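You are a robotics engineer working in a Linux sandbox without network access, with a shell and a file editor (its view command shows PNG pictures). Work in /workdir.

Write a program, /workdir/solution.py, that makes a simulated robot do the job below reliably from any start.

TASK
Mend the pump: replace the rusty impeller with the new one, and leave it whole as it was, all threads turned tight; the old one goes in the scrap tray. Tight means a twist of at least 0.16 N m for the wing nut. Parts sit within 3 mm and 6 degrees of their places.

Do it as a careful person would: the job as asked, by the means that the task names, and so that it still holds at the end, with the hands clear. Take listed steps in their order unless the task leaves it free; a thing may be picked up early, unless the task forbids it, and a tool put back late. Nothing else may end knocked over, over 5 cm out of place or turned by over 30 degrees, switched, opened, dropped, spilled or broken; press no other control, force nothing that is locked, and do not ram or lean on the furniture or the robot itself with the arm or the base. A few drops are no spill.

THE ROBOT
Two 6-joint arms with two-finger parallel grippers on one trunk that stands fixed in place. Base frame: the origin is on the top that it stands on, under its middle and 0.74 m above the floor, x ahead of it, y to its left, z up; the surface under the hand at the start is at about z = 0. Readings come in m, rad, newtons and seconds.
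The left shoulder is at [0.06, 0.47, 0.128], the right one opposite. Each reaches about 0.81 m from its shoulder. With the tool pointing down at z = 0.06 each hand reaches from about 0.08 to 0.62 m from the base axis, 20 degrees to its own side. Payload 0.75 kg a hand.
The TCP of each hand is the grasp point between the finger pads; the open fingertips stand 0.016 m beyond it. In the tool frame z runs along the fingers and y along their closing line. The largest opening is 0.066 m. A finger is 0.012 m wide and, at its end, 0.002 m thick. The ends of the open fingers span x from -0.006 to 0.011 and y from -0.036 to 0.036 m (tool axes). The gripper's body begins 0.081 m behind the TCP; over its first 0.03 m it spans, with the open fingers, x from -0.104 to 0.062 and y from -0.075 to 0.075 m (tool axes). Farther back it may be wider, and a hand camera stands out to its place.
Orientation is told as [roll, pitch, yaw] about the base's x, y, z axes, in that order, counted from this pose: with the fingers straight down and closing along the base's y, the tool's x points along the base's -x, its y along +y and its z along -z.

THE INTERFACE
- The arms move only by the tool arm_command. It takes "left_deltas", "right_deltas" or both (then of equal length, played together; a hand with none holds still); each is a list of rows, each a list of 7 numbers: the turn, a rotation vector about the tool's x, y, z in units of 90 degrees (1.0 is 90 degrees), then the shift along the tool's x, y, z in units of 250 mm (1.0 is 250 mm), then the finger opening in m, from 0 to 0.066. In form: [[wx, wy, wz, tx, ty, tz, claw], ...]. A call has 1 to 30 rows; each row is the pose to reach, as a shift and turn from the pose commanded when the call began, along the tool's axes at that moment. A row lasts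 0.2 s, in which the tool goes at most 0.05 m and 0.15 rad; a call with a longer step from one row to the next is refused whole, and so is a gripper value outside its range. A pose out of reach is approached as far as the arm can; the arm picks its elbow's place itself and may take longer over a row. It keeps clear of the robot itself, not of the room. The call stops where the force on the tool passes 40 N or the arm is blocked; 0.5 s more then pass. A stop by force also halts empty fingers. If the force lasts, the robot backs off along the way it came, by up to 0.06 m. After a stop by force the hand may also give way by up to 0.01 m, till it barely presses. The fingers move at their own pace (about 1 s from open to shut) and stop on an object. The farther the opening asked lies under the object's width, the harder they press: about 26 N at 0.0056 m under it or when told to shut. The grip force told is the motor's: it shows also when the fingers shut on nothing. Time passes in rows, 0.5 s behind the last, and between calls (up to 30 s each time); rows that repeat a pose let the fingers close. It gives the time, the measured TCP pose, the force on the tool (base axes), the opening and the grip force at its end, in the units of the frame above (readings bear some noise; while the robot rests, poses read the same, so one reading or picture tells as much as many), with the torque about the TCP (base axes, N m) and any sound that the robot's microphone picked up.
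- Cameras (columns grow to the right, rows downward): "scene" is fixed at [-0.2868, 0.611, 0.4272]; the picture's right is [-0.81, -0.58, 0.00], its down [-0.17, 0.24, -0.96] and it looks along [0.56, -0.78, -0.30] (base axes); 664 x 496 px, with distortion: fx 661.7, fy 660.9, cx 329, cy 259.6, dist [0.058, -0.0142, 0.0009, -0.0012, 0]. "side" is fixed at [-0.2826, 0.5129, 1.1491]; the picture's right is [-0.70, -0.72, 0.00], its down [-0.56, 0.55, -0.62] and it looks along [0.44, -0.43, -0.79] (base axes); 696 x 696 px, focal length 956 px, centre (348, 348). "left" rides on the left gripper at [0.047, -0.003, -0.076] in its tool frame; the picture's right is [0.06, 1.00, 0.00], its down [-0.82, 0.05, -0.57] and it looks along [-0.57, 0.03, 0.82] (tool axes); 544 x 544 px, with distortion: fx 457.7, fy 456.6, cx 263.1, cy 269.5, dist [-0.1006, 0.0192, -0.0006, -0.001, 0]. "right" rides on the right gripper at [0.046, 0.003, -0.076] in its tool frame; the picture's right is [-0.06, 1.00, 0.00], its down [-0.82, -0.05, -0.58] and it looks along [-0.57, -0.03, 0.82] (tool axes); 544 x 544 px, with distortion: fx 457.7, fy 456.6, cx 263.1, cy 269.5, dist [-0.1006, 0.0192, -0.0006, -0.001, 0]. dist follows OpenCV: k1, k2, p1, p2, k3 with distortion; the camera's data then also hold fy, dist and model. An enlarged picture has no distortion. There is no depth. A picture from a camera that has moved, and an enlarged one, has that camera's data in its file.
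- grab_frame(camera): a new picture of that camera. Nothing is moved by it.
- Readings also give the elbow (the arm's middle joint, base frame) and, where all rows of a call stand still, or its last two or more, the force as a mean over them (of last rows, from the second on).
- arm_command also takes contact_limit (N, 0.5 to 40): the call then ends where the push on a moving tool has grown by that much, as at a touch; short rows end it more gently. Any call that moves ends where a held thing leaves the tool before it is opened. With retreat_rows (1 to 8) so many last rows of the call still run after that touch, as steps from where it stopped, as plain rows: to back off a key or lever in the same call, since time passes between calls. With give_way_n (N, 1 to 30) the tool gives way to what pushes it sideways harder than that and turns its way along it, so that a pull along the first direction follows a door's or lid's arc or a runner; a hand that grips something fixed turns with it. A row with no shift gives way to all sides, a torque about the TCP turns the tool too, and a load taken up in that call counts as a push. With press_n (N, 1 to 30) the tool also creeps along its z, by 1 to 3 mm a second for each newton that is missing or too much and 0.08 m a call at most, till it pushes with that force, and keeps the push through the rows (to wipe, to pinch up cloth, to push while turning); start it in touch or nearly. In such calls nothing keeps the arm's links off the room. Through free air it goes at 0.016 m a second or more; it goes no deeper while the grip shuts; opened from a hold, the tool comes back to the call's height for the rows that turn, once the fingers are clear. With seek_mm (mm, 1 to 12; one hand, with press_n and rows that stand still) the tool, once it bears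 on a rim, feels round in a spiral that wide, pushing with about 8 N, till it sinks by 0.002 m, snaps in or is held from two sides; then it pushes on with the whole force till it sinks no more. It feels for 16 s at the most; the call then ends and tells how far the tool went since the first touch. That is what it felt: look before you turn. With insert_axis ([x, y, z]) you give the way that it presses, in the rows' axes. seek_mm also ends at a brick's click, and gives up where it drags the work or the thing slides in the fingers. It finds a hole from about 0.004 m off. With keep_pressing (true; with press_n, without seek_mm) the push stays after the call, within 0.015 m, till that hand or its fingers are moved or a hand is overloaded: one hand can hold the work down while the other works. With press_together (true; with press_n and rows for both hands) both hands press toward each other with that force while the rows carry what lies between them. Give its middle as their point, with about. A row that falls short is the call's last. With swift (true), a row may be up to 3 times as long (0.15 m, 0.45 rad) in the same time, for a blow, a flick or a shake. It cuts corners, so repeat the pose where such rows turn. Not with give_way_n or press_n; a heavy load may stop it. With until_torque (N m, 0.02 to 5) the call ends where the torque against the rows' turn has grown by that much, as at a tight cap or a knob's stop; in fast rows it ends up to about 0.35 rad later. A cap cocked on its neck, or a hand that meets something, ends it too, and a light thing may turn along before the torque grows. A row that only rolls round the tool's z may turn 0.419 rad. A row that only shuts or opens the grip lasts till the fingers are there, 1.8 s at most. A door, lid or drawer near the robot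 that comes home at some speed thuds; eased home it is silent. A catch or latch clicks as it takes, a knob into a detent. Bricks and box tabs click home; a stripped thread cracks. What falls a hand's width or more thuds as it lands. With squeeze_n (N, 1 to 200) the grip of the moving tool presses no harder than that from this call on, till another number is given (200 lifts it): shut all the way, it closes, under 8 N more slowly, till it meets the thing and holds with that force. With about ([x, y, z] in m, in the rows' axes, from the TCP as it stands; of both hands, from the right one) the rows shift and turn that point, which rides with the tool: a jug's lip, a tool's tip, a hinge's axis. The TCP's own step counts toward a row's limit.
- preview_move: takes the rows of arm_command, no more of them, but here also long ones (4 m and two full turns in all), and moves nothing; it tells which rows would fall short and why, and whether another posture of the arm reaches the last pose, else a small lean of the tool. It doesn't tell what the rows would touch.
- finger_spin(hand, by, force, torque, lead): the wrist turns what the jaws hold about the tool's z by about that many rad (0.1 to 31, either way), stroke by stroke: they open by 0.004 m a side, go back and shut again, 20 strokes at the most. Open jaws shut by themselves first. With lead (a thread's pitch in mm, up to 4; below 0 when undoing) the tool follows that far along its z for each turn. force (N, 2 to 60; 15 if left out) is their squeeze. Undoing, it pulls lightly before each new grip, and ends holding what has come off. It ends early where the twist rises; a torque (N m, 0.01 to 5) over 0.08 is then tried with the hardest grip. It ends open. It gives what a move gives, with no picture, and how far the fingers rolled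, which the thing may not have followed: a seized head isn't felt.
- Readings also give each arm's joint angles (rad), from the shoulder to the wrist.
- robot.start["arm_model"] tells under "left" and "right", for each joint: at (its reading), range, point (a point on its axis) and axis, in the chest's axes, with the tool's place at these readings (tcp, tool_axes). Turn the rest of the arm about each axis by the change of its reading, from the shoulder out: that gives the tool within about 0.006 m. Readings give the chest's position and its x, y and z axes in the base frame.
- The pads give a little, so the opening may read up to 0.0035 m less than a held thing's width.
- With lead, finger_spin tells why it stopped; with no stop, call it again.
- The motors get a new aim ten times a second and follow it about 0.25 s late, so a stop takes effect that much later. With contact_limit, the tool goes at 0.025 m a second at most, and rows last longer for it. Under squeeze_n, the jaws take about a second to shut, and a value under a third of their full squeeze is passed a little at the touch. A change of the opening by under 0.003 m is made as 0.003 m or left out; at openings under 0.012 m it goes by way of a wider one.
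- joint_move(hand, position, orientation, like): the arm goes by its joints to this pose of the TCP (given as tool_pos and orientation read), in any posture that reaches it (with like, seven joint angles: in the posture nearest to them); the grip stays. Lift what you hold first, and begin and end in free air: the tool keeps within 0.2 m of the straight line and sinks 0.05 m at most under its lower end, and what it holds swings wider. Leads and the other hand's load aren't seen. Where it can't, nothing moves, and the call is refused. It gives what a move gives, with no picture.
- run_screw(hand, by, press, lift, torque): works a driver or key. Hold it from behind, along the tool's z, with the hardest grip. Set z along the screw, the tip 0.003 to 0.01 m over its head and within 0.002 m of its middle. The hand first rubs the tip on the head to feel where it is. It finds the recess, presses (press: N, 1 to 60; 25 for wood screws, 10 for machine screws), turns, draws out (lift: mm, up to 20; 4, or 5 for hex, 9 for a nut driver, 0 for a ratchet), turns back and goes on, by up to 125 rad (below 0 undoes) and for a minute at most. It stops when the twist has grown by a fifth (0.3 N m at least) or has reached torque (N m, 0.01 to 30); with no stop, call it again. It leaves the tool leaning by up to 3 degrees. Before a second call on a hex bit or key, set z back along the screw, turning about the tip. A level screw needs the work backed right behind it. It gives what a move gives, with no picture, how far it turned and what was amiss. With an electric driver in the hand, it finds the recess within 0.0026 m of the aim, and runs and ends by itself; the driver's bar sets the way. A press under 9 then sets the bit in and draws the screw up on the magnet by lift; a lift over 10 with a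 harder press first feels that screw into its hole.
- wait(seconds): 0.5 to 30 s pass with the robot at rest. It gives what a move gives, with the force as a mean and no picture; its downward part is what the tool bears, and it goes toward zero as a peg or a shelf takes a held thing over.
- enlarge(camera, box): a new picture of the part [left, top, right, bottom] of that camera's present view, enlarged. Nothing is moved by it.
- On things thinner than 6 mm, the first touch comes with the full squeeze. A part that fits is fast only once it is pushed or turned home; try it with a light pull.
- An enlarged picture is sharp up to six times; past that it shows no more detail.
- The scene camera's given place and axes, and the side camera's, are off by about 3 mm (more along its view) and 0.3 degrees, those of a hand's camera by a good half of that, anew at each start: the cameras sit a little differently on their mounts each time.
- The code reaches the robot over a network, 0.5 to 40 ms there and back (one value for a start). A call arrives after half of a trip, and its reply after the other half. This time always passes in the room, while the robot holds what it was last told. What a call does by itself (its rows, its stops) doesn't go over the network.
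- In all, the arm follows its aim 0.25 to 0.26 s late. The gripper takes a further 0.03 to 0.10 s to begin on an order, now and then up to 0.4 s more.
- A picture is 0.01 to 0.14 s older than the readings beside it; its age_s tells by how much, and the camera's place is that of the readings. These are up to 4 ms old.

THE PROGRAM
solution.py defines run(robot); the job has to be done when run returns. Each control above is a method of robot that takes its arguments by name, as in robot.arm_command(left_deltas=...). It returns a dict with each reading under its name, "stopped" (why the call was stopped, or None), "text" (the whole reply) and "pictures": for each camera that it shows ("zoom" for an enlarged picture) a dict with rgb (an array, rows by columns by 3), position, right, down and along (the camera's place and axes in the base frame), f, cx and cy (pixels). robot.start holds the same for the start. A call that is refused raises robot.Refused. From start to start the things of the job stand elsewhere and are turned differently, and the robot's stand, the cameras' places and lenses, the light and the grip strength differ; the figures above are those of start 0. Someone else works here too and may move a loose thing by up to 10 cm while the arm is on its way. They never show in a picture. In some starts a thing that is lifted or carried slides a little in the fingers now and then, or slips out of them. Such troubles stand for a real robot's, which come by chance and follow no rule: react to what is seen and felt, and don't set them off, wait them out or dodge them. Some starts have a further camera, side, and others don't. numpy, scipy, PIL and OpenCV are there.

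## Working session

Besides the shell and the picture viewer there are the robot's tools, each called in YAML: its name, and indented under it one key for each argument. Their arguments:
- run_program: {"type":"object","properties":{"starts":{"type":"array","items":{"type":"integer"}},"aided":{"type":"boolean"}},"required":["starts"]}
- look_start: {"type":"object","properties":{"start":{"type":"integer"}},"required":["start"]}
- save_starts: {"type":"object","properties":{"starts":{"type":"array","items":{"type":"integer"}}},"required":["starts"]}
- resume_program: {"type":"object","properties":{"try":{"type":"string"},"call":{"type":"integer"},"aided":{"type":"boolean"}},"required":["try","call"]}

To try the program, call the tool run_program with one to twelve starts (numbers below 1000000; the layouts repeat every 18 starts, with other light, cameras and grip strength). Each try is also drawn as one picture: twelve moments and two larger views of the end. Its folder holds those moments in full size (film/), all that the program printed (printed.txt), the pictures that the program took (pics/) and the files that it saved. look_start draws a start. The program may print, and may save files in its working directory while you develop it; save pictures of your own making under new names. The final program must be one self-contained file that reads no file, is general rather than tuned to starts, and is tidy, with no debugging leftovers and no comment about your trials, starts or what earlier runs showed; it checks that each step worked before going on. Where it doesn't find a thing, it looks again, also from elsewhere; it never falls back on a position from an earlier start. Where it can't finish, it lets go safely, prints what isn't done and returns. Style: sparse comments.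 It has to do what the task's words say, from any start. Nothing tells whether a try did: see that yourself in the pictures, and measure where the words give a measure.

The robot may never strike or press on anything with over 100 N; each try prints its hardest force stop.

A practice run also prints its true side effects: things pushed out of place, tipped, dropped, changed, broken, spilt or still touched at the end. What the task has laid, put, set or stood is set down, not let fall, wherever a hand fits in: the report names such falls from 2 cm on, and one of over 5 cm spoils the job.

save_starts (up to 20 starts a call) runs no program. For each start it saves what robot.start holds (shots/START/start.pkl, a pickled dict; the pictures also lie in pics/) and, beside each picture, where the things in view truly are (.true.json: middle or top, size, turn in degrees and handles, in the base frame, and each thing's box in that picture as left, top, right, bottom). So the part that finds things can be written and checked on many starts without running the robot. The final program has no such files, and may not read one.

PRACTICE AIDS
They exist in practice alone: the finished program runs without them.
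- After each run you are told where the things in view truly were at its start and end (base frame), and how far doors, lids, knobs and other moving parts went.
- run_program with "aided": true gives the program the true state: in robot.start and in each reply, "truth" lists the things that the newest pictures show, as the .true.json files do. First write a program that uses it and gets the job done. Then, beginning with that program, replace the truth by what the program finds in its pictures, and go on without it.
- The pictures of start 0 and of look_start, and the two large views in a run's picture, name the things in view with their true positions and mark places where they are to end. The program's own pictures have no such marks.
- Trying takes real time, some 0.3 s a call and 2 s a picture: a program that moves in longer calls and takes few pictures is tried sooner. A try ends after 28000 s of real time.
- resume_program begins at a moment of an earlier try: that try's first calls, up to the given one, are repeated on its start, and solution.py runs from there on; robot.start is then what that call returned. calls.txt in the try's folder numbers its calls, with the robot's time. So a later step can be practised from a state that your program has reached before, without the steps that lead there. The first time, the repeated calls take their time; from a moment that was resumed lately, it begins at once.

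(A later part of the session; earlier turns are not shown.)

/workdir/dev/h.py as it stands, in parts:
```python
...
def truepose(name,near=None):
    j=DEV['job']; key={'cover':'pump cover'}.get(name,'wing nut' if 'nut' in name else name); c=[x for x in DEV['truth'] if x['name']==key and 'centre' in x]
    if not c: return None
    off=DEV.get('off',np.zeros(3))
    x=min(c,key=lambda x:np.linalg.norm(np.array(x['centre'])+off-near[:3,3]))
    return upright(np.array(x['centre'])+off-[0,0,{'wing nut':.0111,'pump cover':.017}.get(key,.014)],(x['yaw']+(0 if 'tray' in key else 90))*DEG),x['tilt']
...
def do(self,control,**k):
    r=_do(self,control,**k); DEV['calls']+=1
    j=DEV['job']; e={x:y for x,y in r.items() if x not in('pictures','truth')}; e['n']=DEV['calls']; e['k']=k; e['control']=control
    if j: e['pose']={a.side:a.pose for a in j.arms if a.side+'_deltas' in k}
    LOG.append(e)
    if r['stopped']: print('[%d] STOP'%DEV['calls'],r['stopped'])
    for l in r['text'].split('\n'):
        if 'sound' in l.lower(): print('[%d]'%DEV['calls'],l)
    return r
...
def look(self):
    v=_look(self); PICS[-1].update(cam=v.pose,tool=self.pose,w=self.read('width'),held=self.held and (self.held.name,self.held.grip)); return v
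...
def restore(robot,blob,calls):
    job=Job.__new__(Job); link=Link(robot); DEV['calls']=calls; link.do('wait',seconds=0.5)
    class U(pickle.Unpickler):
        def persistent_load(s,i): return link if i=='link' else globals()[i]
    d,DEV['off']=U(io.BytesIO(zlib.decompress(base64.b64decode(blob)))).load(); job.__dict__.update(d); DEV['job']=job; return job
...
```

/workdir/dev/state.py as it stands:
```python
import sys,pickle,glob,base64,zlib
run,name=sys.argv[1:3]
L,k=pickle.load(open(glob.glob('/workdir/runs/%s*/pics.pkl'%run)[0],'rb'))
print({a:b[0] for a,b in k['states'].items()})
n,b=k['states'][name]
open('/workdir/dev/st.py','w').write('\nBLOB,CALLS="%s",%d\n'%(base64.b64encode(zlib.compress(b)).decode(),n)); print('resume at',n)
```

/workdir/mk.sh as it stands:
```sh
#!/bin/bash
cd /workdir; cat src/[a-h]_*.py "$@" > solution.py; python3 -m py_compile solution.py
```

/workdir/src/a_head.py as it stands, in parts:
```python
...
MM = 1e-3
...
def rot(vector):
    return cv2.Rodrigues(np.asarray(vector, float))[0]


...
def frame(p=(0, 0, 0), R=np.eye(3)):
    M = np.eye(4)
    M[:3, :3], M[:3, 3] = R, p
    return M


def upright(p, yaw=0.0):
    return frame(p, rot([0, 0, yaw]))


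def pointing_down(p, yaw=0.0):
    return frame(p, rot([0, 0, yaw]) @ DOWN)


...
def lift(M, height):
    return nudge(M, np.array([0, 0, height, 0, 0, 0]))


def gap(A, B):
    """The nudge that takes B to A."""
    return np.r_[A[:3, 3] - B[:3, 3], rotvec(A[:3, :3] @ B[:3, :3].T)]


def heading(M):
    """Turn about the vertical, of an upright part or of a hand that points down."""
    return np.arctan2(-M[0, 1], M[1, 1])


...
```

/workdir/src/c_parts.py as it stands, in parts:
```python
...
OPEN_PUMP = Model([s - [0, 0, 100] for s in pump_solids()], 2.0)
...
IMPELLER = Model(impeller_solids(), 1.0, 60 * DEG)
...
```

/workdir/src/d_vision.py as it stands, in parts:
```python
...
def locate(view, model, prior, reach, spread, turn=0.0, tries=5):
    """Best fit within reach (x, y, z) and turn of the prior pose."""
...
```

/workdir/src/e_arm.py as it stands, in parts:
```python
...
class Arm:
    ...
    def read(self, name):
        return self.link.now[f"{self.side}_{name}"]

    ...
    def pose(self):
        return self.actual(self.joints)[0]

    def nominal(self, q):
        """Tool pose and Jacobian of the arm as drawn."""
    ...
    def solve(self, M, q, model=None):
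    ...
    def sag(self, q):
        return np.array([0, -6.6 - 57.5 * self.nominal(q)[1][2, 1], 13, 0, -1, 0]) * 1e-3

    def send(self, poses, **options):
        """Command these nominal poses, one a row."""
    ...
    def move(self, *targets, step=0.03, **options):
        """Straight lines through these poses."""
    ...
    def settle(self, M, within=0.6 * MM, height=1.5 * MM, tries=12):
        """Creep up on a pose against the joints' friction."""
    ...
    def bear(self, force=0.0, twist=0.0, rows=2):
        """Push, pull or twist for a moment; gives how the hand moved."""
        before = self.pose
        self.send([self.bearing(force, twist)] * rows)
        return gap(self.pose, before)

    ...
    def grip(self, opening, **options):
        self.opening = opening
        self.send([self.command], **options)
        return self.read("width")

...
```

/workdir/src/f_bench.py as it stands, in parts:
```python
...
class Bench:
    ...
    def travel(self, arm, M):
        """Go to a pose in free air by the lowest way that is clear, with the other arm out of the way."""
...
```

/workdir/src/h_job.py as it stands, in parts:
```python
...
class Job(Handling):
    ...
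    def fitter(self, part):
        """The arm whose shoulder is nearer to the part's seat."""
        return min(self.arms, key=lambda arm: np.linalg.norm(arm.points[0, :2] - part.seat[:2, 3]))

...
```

```bash
cd /workdir && sed -i "s/if 'sound' in l.lower()/if 'heard' in l.lower()/" dev/h.py && python3 dev/state.py 023_start2 open && cat > dev/e6.py <<'EOF'
@guarded
def run(robot):
    job=restore(robot,BLOB,CALLS); old=job.old; a=job.fitter(old)
    d=old.seat[:2,3]-a.points[0,:2]; yaw=np.arctan2(d[1],d[0])+a.sign*np.pi/2
    def height():
        v=a.look(); v.blockers.append((OPEN_PUMP,job.pump))
        f=locate(v,IMPELLER,old.pose,(.0005,.0005,.006),[.0004,.0004,.006,.02,.02,.2],0.15); old.pose=upright((*old.seat[:2,3],f.pose[2,3]),heading(f.pose))
        return 'fit %.1f (%.2f) true %.0f'%(f.pose[2,3]*1e3-80,f.score,truepose(old.name,old.seat)[0][2,3]*1e3-80)
    first=True
    for th,c,P in [(.09,0,16),(.14,0,16),(.14,.04,16),(.09,.04,16),(.05,.04,16),(.05,.1,16),(.14,0,10),(.14,.04,10),(.2,0,12),(.14,-.016,14),(.09,.1,10),(.03,.04,20)]:
        G=pointing_down(old.pose[:3,3]+[0,0,0.0275],yaw)
        if first: job.travel(a,lift(G,0.03)); first=False
        a.grip(0.03); a.move(G,step=0.006); a.settle(G,0.5*MM,0.7*MM,tries=6); a.grip(0); z0=a.pose[2,3]; h0=old.pose[2,3]; out=[]
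        for k in range(8):
            q=a.joints; J=a.nominal(q)[1]; M=frame((*G[:2,3],a.pose[2,3]),G[:3,:3]); rows=[]
            for s in (1,-1):
                g=a.solve(M@frame((0,0,-c))@frame(R=rot([s*th,0,0]))@frame((0,0,c)),q); rows+=[a.nominal(g-a.sag(q)+J.T@[0,0,P,0,0,0]/a.STIFFNESS)[0]]*2
            ok=a.send(rows); e=gap(a.pose,G); F=a.read('contact_force'); out.append('%.1f'%((a.pose[2,3]-z0)*1e3))
            if not ok or a.pose[2,3]-z0>0.006: break
        tilt=np.degrees(e[3:]@G[:3,0]); lat=e[:3]@G[:3,1]*1e3; w=a.read('width')
        a.move(frame((*G[:2,3],a.pose[2,3]),G[:3,:3]))
        print('th %.2f c %.3f P %d:'%(th,c,P),*out,'tilt %.1f lat %.1f Fy %.0f Fz %.0f w %.4f'%(tilt,lat,np.dot(F,G[:3,1]),F[2],w),'from %.1f to'%(h0*1e3-80),height())
        if old.pose[2,3]>0.086:
            for F in (14,18,22,26): a.bear(-F,rows=3)
            a.bear(); print('   pushed back',height())
        a.grip(0.03)
EOF
./mk.sh dev/h.py dev/st.py dev/e6.py
```

```text
{'ready': 31, 'left wing nut': 147, 'right wing nut': 265, 'open': 280, 'pulled': 318}
resume at 280
```

resume_program:
  try: "023_start2"
  call: 280
  aided: true

```text
start 2: the program ran to its end; ended at 513 s after 153 calls; force stops 0; side effects: none; picture: runs/024_start2/film.png
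truly, at the start (base frame, m): new impeller middle [0.282, -0.158, 0.014], turned 107.0 degrees; pump cover middle [0.26, -0.053, 0.109], turned -90.0 degrees; wing nut middle [0.26, 0.005, 0.113], turned -90.0 degrees; wing nut middle [0.26, -0.111, 0.113], turned -90.0 degrees; rusty impeller middle [0.26, -0.053, 0.094], turned -90.0 degrees; scrap top [0.171, 0.138, 0.004], turned -105.0 degrees; scrap tray middle [0.171, 0.138, 0.014], turned -105.0 degrees; pump leaflet middle [0.477, -0.063, 0.133], turned -101.0 degrees
truly, at the end (base frame, m): new impeller middle [0.282, -0.158, 0.014], turned 107.0 degrees; pump cover middle [0.214, -0.301, 0.017], turned -75.0 degrees; wing nut middle [0.324, 0.243, 0.011], turned 79.0 degrees; wing nut middle [0.099, -0.154, 0.011], turned -113.0 degrees; rusty impeller middle [0.26, -0.053, 0.099], turned -91.0 degrees; scrap top [0.171, 0.138, 0.004], turned -105.0 degrees; pump leaflet middle [0.477, -0.063, 0.133], turned -101.0 degrees; scrap tray middle [0.171, 0.138, 0.014], turned -105.0 degrees; tool battery middle [0.28, 0.74, 0.168], turned -90.0 degrees
th 0.09 c 0.000 P 16: 9.8 tilt -4.8 lat -0.7 Fy 3 Fz -3 w 0.0172 from 0.0 to fit -0.1 (0.26) true 0
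th 0.14 c 0.000 P 16: 10.1 tilt -7.6 lat -1.4 Fy -1 Fz -2 w 0.0175 from -0.1 to fit 0.3 (0.28) true 1
th 0.14 c 0.040 P 16: 13.0 tilt -6.9 lat -1.1 Fy -11 Fz 3 w 0.0172 from 0.3 to fit 0.8 (0.28) true 1
th 0.09 c 0.040 P 16: 9.5 tilt -4.0 lat -0.5 Fy -5 Fz 0 w 0.0175 from 0.8 to fit 1.0 (0.27) true 2
th 0.05 c 0.040 P 16: 6.6 tilt -1.9 lat 0.1 Fy -1 Fz -4 w 0.0172 from 1.0 to fit 1.8 (0.27) true 2
th 0.05 c 0.100 P 16: 8.2 tilt -1.5 lat 0.2 Fy -5 Fz -2 w 0.0172 from 1.8 to fit 1.9 (0.27) true 2
th 0.14 c 0.000 P 10: 2.5 6.0 9.8 tilt -7.2 lat -1.4 Fy -0 Fz -0 w 0.0175 from 1.9 to fit 3.1 (0.27) true 3
th 0.14 c 0.040 P 10: 6.2 tilt -6.1 lat -1.4 Fy -7 Fz 2 w 0.0175 from 3.1 to fit 3.2 (0.27) true 3
[385] STOP stopped in row 8 (right hand): the held thing left the tool; the commanded pose is now the measured one
th 0.20 c 0.000 P 12: 5.4 21.9 tilt -14.1 lat 10.6 Fy 2 Fz 1 w 0.0000 from 3.2 to fit 5.6 (0.29) true 4
[398] STOP stopped in row 4 (right hand): the held thing left the tool; the commanded pose is now the measured one
th 0.14 c -0.016 P 14: 26.3 tilt -7.6 lat 8.8 Fy 3 Fz 1 w 0.0000 from 5.6 to fit 4.4 (0.36) true 4
[411] STOP stopped in row 4 (right hand): the held thing left the tool; the commanded pose is now the measured one
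th 0.09 c 0.100 P 10: 21.1 tilt -4.3 lat 9.4 Fy 3 Fz 1 w 0.0000 from 4.4 to fit 5.6 (0.37) true 5
[424] STOP stopped in row 4 (right hand): the held thing left the tool; the commanded pose is now the measured one
th 0.03 c 0.040 P 20: 31.1 tilt -5.5 lat 7.5 Fy 1 Fz -3 w 0.0000 from 5.6 to fit 8.5 (0.29) true 5
   pushed back fit 6.0 (0.32) true 5
```

```bash
cd /workdir && wc -l src/*.py dev/h.py && cat src/a_head.py src/c_parts.py src/d_vision.py
```

```text
   81 src/a_head.py
   60 src/b_mesh.py
   74 src/c_parts.py
  204 src/d_vision.py
  201 src/e_arm.py
  193 src/f_bench.py
  160 src/g_hand.py
   82 src/h_job.py
   73 dev/h.py
 1128 total
"""Replace a pump's impeller.

Every part has a small mesh model whose edges are fitted to the pictures. The same fits calibrate
the arms, whose readings are some millimetres and degrees off, and show how a part sits in the fingers.
"""
import cv2
import numpy as np
from scipy.spatial.transform import Rotation

MM = 1e-3
DEG = np.pi / 180
DOWN = np.diag([-1.0, 1.0, -1.0])


class Trouble(Exception):
    """A step went wrong."""


# ---------------------------------------------------------------- poses

def rot(vector):
    return cv2.Rodrigues(np.asarray(vector, float))[0]


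def rotvec(R):
    return Rotation.from_matrix(R[:3, :3]).as_rotvec()


def frame(p=(0, 0, 0), R=np.eye(3)):
    M = np.eye(4)
    M[:3, :3], M[:3, 3] = R, p
    return M


def upright(p, yaw=0.0):
    return frame(p, rot([0, 0, yaw]))


def pointing_down(p, yaw=0.0):
    return frame(p, rot([0, 0, yaw]) @ DOWN)


def inv(M):
    return frame(-M[:3, :3].T @ M[:3, 3], M[:3, :3].T)


def carry(M, points):
    return np.asarray(points) @ M[:3, :3].T + M[:3, 3]


def nudge(M, d):
    """M shifted by d[:3] and turned by d[3:] about its own origin, in the parent's axes."""
    return frame(M[:3, 3] + d[:3], rot(d[3:]) @ M[:3, :3])


def lift(M, height):
    return nudge(M, np.array([0, 0, height, 0, 0, 0]))


def gap(A, B):
    """The nudge that takes B to A."""
    return np.r_[A[:3, 3] - B[:3, 3], rotvec(A[:3, :3] @ B[:3, :3].T)]


def heading(M):
    """Turn about the vertical, of an upright part or of a hand that points down."""
    return np.arctan2(-M[0, 1], M[1, 1])


def lean(M):
    return np.arccos(np.clip(M[2, 2], -1, 1))


def wrap(angle, period=2 * np.pi):
    return (angle + period / 2) % period - period / 2


def unit(v):
    return v / np.maximum(np.linalg.norm(v, axis=-1, keepdims=True), 1e-12)


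def eared(radius, half, reach, corner):
    a = np.linspace(-1, 1, 21) * np.arccos(half / radius)
    side = np.vstack([radius * np.c_[np.cos(a), np.sin(a)], rounded(half, reach, corner)[:12]])
    return np.vstack([side, -side])


def pump_solids():
    """Origin on the table under the shaft, x along the outlet, y through the studs."""
    plate, box = rounded(56, 62, 10), rounded(10, 20, 2, (-45.5, 0))
    outlet = [lathe([(0, 36), (9.5, 36), (9.5, 76)], (-22, 84), 24),
              lathe([(0, 75), (11.8, 75), (11.8, 80.5), (0, 80.5)], (-22, 84), 6),
              lathe([(6.3, 79.5), (6.3, 99), (0, 99)], (-22, 84), 24)]
    solids = [prism((plate, 0), (plate, 6)), prism((box, 19), (box, 49)),
              lathe([(0, 5), (40, 5), (40, 58), (25, 58), (25, 70)]),
              lathe([(0, 70), (43.9, 70), (43.9, 94), (30.8, 94), (30.8, 79), (0, 79)], n=48)] + [s[..., [2, 0, 1]] for s in outlet]
    for side in (1, -1):
        lug = np.vstack([rounded(11, 69, 10.7)[:12], [(-11, 38), (11, 38)]]) * side
        solids += [prism((lug, 83), (lug, 93.8)), lathe([(4, 93), (4, 112.3), (3, 113.3), (0, 113.3)], (0, side * 58), 16)]
        solids += [lathe([(7, 5), (7, 7.5), (0, 7.5)], (x, side * 50), 20) for x in (44, -44)]
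    return solids


def cover_solids():
    """Origin in the middle of the underside, ears along y."""
    plate, top = eared(44, 11.2, 69.2, 7.6), eared(43, 10.2, 68.2, 6.6)
    neck = [(14.9, 8), (14.9, 29), (16, 30.1), (16, 30.9), (14.9, 32), (14.9, 33.3), (14.4, 33.8), (10.8, 33.8), (10.8, 8)]
    holes = [lathe([(4.5, 9.9), (4.5, 10.1), (0, 10.1)], (0, y), 20) for y in (58, -58)]
    return [prism((plate, 3), (plate, 9), (top, 10)), lathe(neck)] + holes


def nut_solids():
    """Origin in the middle of the underside, wings along x."""
    outline = np.array([(7, 2.6), (13.25, 5.3), (19.4, 13.8), (19.4, 19.1), (16.1, 22.3), (10.9, 20.1), (6.5, 11.8)])
    wing = prism((outline, -1.75), (outline, 1.75))[..., [0, 2, 1]]
    hub = lathe([(4.1, 0), (8.3, 0), (8.3, 10.8), (7.9, 11.2), (4.1, 11.2), (4.1, 0)], n=24)
    return [hub, wing, turned(wing, np.pi)]


def impeller_solids():
    """Origin in the middle of the underside; a corner of the hexagonal bore lies on x."""
    sides = [(8.5, -38.5, -17.8), (15.1, -17.8, -5.9), (21.6, 0.7, 9.1), (27.7, 17.4, 23.7)]
    vane = np.array([[(r * np.cos(a * DEG), r * np.sin(a * DEG), z) for a, z in ((a0, 2.7), (a0, 12), (a1, 12), (a1, 2.7))]
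                     for r, a0, a1 in sides])
    vane = np.concatenate([vane, vane[-1:] * 0 + vane[-1].mean(0)])
    hexagon = np.cos(30 * DEG) / np.cos((np.arange(24) % 4 * 15 - 30) * DEG)
    bore = lathe([(6.1, 28), (5.2, 27.1), (5.2, 5)], n=24) * np.c_[hexagon, hexagon, np.ones(24)]
    hub = np.concatenate([lathe([(9, 2.5), (9, 27.4), (8.4, 28)], n=24), bore])
    return [lathe([(0, 0), (27.8, 0), (27.8, 3), (0, 3)]), hub] + [turned(vane, k * 60 * DEG) for k in range(6)]


def tray_solids():
    rings = [np.c_[rounded(60 - inset, 50 - inset, 8.3 - inset), np.full(24, z)] for inset, z in ((0, 0), (0, 27), (3, 27), (3, 4))]
    return [np.array(rings + [rings[-1] * [0, 0, 1]])]


def finger_model(opening):
    """Both fingers, in the tool's axes."""
    layers = [(-1.4, 8.6, 0.23, 2.0, 16), (-16.9, 16.8, 4.44, 22.8, -28), (-28, 27.9, 6, 27.4, -45)]
    finger = prism(*[(np.array([(a, i), (b, i), (b, o), (a, o)]) + [0, opening / MM / 2], z) for a, b, i, o, z in layers])
    return Model([finger, finger * [1, -1, 1]], 1.0, creases=False)


STUD = 58 * MM
MIDDLE = 100 * MM
CLOSED_PUMP = Model([s - [0, 0, 100] for s in pump_solids() + [s + [0, 0, 92] for s in cover_solids()[:2]]
                     + [s + [0, y, 102] for s in nut_solids() for y in (58, -58)]], 2.0)
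COVERED_PUMP = Model([s - [0, 0, 100] for s in pump_solids() + [s + [0, 0, 92] for s in cover_solids()]], 2.0)
OPEN_PUMP = Model([s - [0, 0, 100] for s in pump_solids()], 2.0)
COVER = Model(cover_solids(), 1.5, np.pi)
IMPELLER = Model(impeller_solids(), 1.0, 60 * DEG)
TRAY = Model(tray_solids(), 3.0, np.pi)
NUT = Model(nut_solids(), 0.6, np.pi)


# ---------------------------------------------------------------- pictures

WOOD = np.array([0.15, -0.22, 5.0])
TABLE = np.stack(np.meshgrid(np.arange(0, 0.6, 0.006), np.arange(-0.5, 0.5, 0.006), [0.0]), -1).reshape(-1, 3)


class View:
    """A picture, the camera's pose, and what is known to stand in the way."""

    def __init__(self, picture, pose=None):
        self.rgb = np.ascontiguousarray(picture["rgb"], np.uint8)
        axes = np.array([picture["right"], picture["down"], picture["along"]]).T
        self.pose = frame(picture["position"], Rotation.from_matrix(axes).as_matrix()) if pose is None else pose
        self.focal = np.array([picture["f"], picture.get("fy", picture["f"])])
        self.centre = np.array([picture["cx"], picture["cy"]])
        self.dist = np.array(picture.get("dist", np.zeros(5)), float)
        self.size = np.array(self.rgb.shape[1::-1])
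        self.blockers = []
        self.lab = cv2.cvtColor(cv2.GaussianBlur(self.rgb.astype(np.float32) / 255, (0, 0), 0.8), cv2.COLOR_RGB2Lab)
        tones = np.dstack([20 * np.sqrt(self.lab[..., 0] + 4), 2 * cv2.GaussianBlur(self.lab[..., 1:], (0, 0), 0.8)])
        gx, gy = (cv2.Sobel(tones, cv2.CV_32F, *d, scale=1 / 8) for d in ((1, 0), (0, 1)))
        self.tensor = np.dstack([(gx * gx).sum(2), (gx * gy).sum(2), (gy * gy).sum(2)])
        self.maps, self.masks = {}, None

    def project(self, points):
        X = (points - self.pose[:3, 3]) @ self.pose[:3, :3]
        depth = np.maximum(X[..., 2], 1e-3)
        x, y = np.clip(X[..., 0] / depth, -1.2, 1.2), np.clip(X[..., 1] / depth, -1.2, 1.2)
        k1, k2, p1, p2, k3 = self.dist
        r2 = x * x + y * y
        s = 1 + r2 * (k1 + r2 * (k2 + r2 * k3))
        return np.stack([x * s + 2 * p1 * x * y + p2 * (r2 + 2 * x * x),
                         y * s + 2 * p2 * x * y + p1 * (r2 + 2 * y * y)], -1) * self.focal + self.centre

    def inside(self, uv, margin=3):
        return np.all((uv > margin) & (uv < self.size - 1 - margin), -1)

    def scale(self, point):
        """Pixels per metre at this point."""
        return self.focal[0] / max((point - self.pose[:3, 3]) @ self.pose[:3, 2], 0.02)

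    def colour(self, name):
        """Mask of one kind of surface, judged against the wood of the table."""
        if self.masks is None:
            r, g, b = np.log(cv2.GaussianBlur(self.rgb.astype(np.float32), (0, 0), 1) + 8).transpose(2, 0, 1)
            tint = np.dstack([r - g, b - g, g])
            wood = tint[(np.abs(tint - WOOD) < (0.15, 0.14, 0.8)).all(2)]
            u, w, light = (tint - (np.median(wood, 0) if len(wood) > 5000 else WOOD)).transpose(2, 0, 1)
            self.masks = {"green": (u < -0.2) & (u + w < -0.12), "red": (u > 0.42) & (w > 0), "brass": (w < -0.22) & (u > -0.05),
                          "rust": (np.abs(u - 0.24) < 0.14) & (u + w > 0.13) & (light < -0.2),
                          "grey": (w - u > 0.2) & (np.abs(u + w) < 0.18) & (light > -0.75),
                          "wood": (np.abs(u - 0.01) < 0.09) & (np.abs(w + 0.02) < 0.13) & (light > -0.9)}
        return self.masks[name]

    def shows(self, name, points):
        uv = self.project(points.astype(np.float32))
        column, row = np.moveaxis(np.clip(uv + 0.5, 0, self.size - 1).astype(int), -1, 0)
        return self.colour(name)[row, column] & self.inside(uv, 0)

    def hidden(self, points, things, slack=0.7 * MM):
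        eye = self.pose[:3, 3]
        rays = (points - eye).astype(np.float32)
        limit = 1 + slack / np.linalg.norm(rays, axis=1, keepdims=True)
        out = np.zeros(len(points), bool)
        for model, pose in things:
            corners = carry(pose, model.triangles) - eye
            sides = np.cross(np.roll(corners, 1, 1), np.roll(corners, 2, 1))
            volume = np.sum(sides[:, 0] * corners[:, 0], 1)
            keep = np.abs(volume) > 1e-13
            sides = (sides[keep] / volume[keep, None, None]).astype(np.float32)
            for i in range(0, len(rays), 128):
                a, b, c = (rays[i:i + 128] @ sides[:, j].T for j in range(3))
                out[i:i + 128] |= np.any((np.minimum(np.minimum(a, b), c) >= 0) & (a + b + c > limit[i:i + 128]), 1)
        return out

    def outline(self, model, pose, whole=False):
        """Indices of the model's edge points that show, and a weight for each."""
        points = carry(pose, model.points)
        normals = model.normals @ pose[:3, :3].T
        facing = np.einsum("nkj,nj->nk", normals, self.pose[:3, 3] - points) > 0
        contour = facing[:, 0] != facing[:, 1]
        shown = contour | (model.sharp & facing[:, 0])
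        if not whole:
            shown &= self.inside(self.project(points))
        index = np.flatnonzero(shown)
        raised = points[index] + 0.15 * MM * unit(normals[index].sum(1))
        index = index[~self.hidden(raised, [(model, pose)] + ([] if whole else self.blockers))]
        return index, np.where(contour[index], 1.0, 0.6)

    def edge_lines(self, model, pose, index):
        points = carry(pose, model.points[index])
        uv = self.project(points)
        along = unit(self.project(points + 0.2 * MM * model.tangents[index] @ pose[:3, :3].T) - uv)
        return points, uv, along[:, ::-1] * [1, -1]

    @staticmethod
    def edginess(tensor, nx, ny):
        across = np.maximum(tensor[..., 0] * nx * nx + 2 * tensor[..., 1] * nx * ny + tensor[..., 2] * ny * ny, 0)
        return np.sqrt(across), (across / (tensor[..., 0] + tensor[..., 2] + 0.3)) ** 3

    def edge_maps(self, reach):
        """For each of twelve directions: how much more edge lies within reach pixels than is usual there."""
        if reach not in self.maps:
            maps = []
            for a in np.arange(12) * np.pi / 12:
                strength, aligned = self.edginess(self.tensor, np.float32(np.cos(a)), np.float32(np.sin(a)))
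                near = cv2.dilate(aligned * strength / (strength + 5), np.ones((2 * reach - 1,) * 2, np.uint8))
                near = cv2.GaussianBlur(near, (0, 0), 0.6 * reach)
                maps.append(near - 0.5 * cv2.blur(near, (10 * reach + 1,) * 2))
            self.maps[reach] = np.array(maps)
        return self.maps[reach]

    def nearest_edges(self, uv, normal, reach):
        """Offset along each normal to the likeliest edge, and that edge's quality."""
        steps = np.arange(-np.ceil(reach) - 1, np.ceil(reach) + 1.1, 0.5)
        grid = (uv[:, None] + steps[:, None] * normal[:, None]).astype(np.float32)
        tensor = cv2.remap(self.tensor, grid[..., 0], grid[..., 1], cv2.INTER_LINEAR)
        strength, aligned = self.edginess(tensor, normal[:, :1], normal[:, 1:])
        before, at, after = strength[:, :-2], strength[:, 1:-1], strength[:, 2:]
        quality = aligned[:, 1:-1] * at / (at + 4) * (at >= before) * (at > after)
        offset = steps[1:-1] + 0.25 * (after - before) / np.maximum(2 * at - before - after, 1e-6)
        best = np.argmax(quality * np.exp(-(steps[1:-1] / reach) ** 2), 1)
        rows = np.arange(len(uv))
        quality = quality[rows, best]
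        return np.where(quality > 0, offset[rows, best], 0), quality


class Fit:
    """A model's pose, refined on a picture's edges. The prior is a pose and a spread for each of its six nudges."""

    def __init__(self, view, model, pose, prior, spread, reaches=(6, 4, 3, 2, 1.5, 1.5)):
        self.pose, self.score, self.share, self.information = pose, 0.0, 0.0, np.zeros((6, 6))
        stiffness = np.diag(1 / np.asarray(spread, float) ** 2)
        for i, reach in enumerate(reaches):
            if i % 3 == 0:
                index, weight = view.outline(model, self.pose)
                if len(index) < 20:
                    return
            points, uv, normal = view.edge_lines(model, self.pose, index)
            offset, quality = view.nearest_edges(uv, normal, reach)
            pull = np.stack([np.sum((view.project(points + 1e-5 * e) - uv) * normal, 1) for e in np.eye(3)], 1) / 1e-5
            J = np.c_[pull, np.cross(points - self.pose[:3, 3], pull)]
            back = gap(prior, self.pose)
            step = np.zeros(6)
            for _ in range(4):
                w = weight * quality / (1 + ((offset - J @ step) / (0.5 * reach)) ** 2) ** 2 / 4
                self.information = J.T @ (J * w[:, None])
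                step = np.linalg.solve(self.information + stiffness, J.T @ (w * offset) + stiffness @ back)
            self.pose = nudge(self.pose, step)
        miss = offset - J @ step
        self.score = np.sum(weight * quality * np.exp(-(miss / 1.2) ** 2)) / weight.sum()
        self.share = len(index) / max(len(view.outline(model, self.pose, whole=True)[0]), 1)
        self.count = len(index)


def locate(view, model, prior, reach, spread, turn=0.0, tries=5):
    """Best fit within reach (x, y, z) and turn of the prior pose."""
    scale = view.scale(prior[:3, 3])
    pixels = int(np.clip(round(scale * max(reach) / 9), 2, 6))
    step = 1.6 * pixels / scale
    axes = [np.linspace(-r, r, 2 * int(round(r / (step * s))) + 1) if r > step * s / 2 else [0.0]
            for r, s in zip(reach, (1, 1, 2))]
    shifts = np.stack(np.meshgrid(*axes), -1).reshape(-1, 3)
    radius = np.percentile(np.linalg.norm(model.points[:, :2], axis=1), 80)
    turn = min(turn, model.period / 2)
    count = int(round(turn * radius / step))
    maps = view.edge_maps(pixels)
    found = []
    for angle in np.arange(-count, count + 1) * turn / (count + 0.5):
        pose = frame(prior[:3, 3], prior[:3, :3] @ rot([0, 0, angle]))
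        index, weight = view.outline(model, pose)
        if len(index) < 20:
            continue
        index, weight = index[::len(index) // 200 + 1], weight[::len(index) // 200 + 1]
        points, _, normal = view.edge_lines(model, pose, index)
        bins = np.round(np.arctan2(normal[:, 1], normal[:, 0]) * 12 / np.pi).astype(int) % 12
        uv = np.clip(np.round(view.project((points + shifts[:, None]).astype(np.float32))), 0, view.size - 1).astype(int)
        score = maps[bins, uv[..., 1], uv[..., 0]] @ weight / weight.sum()
        found += [(score[i], frame(pose[:3, 3] + shifts[i], pose[:3, :3])) for i in np.argsort(-score)[:20]]
    starts = [prior]
    for _, pose in sorted(found, key=lambda f: -f[0]):
        if len(starts) <= tries and all(np.linalg.norm(gap(pose, s) * [1, 1, 0.5, 0, 0, radius]) > 1.5 * step for s in starts):
            starts.append(pose)
    fits = [Fit(view, model, s, prior, spread, (2 * pixels, 1.4 * pixels, pixels + 1, 3, 2, 1.5)) for s in starts]
    best = max(fits, key=lambda f: f.score)
    return Fit(view, model, best.pose, prior, spread, (3, 2, 1.5, 1.5))


def likely_places(views, colour, body, around, places=TABLE, count=3, wood=0.5):
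    """Where on the table the points of body show this colour and the points around it do not: (score, place), best first."""
    score = np.zeros(len(places))
    for view in views:
        near = np.flatnonzero(view.inside(view.project(places + body.mean(0)), -60))
        for points, name, weight in ((body, colour, 1), (around, colour, -1), (body, "wood", -wood)):
            score[near] += weight * view.shows(name, places[near, None] + points).mean(1)
    found = []
    for _ in range(count):
        best = np.argmax(score)
        if score[best] > 0.12:
            found.append((score[best], places[best]))
        score[np.linalg.norm(places - places[best], axis=1) < 0.03 + np.abs(body[:, :2]).max()] = 0
    return found
```

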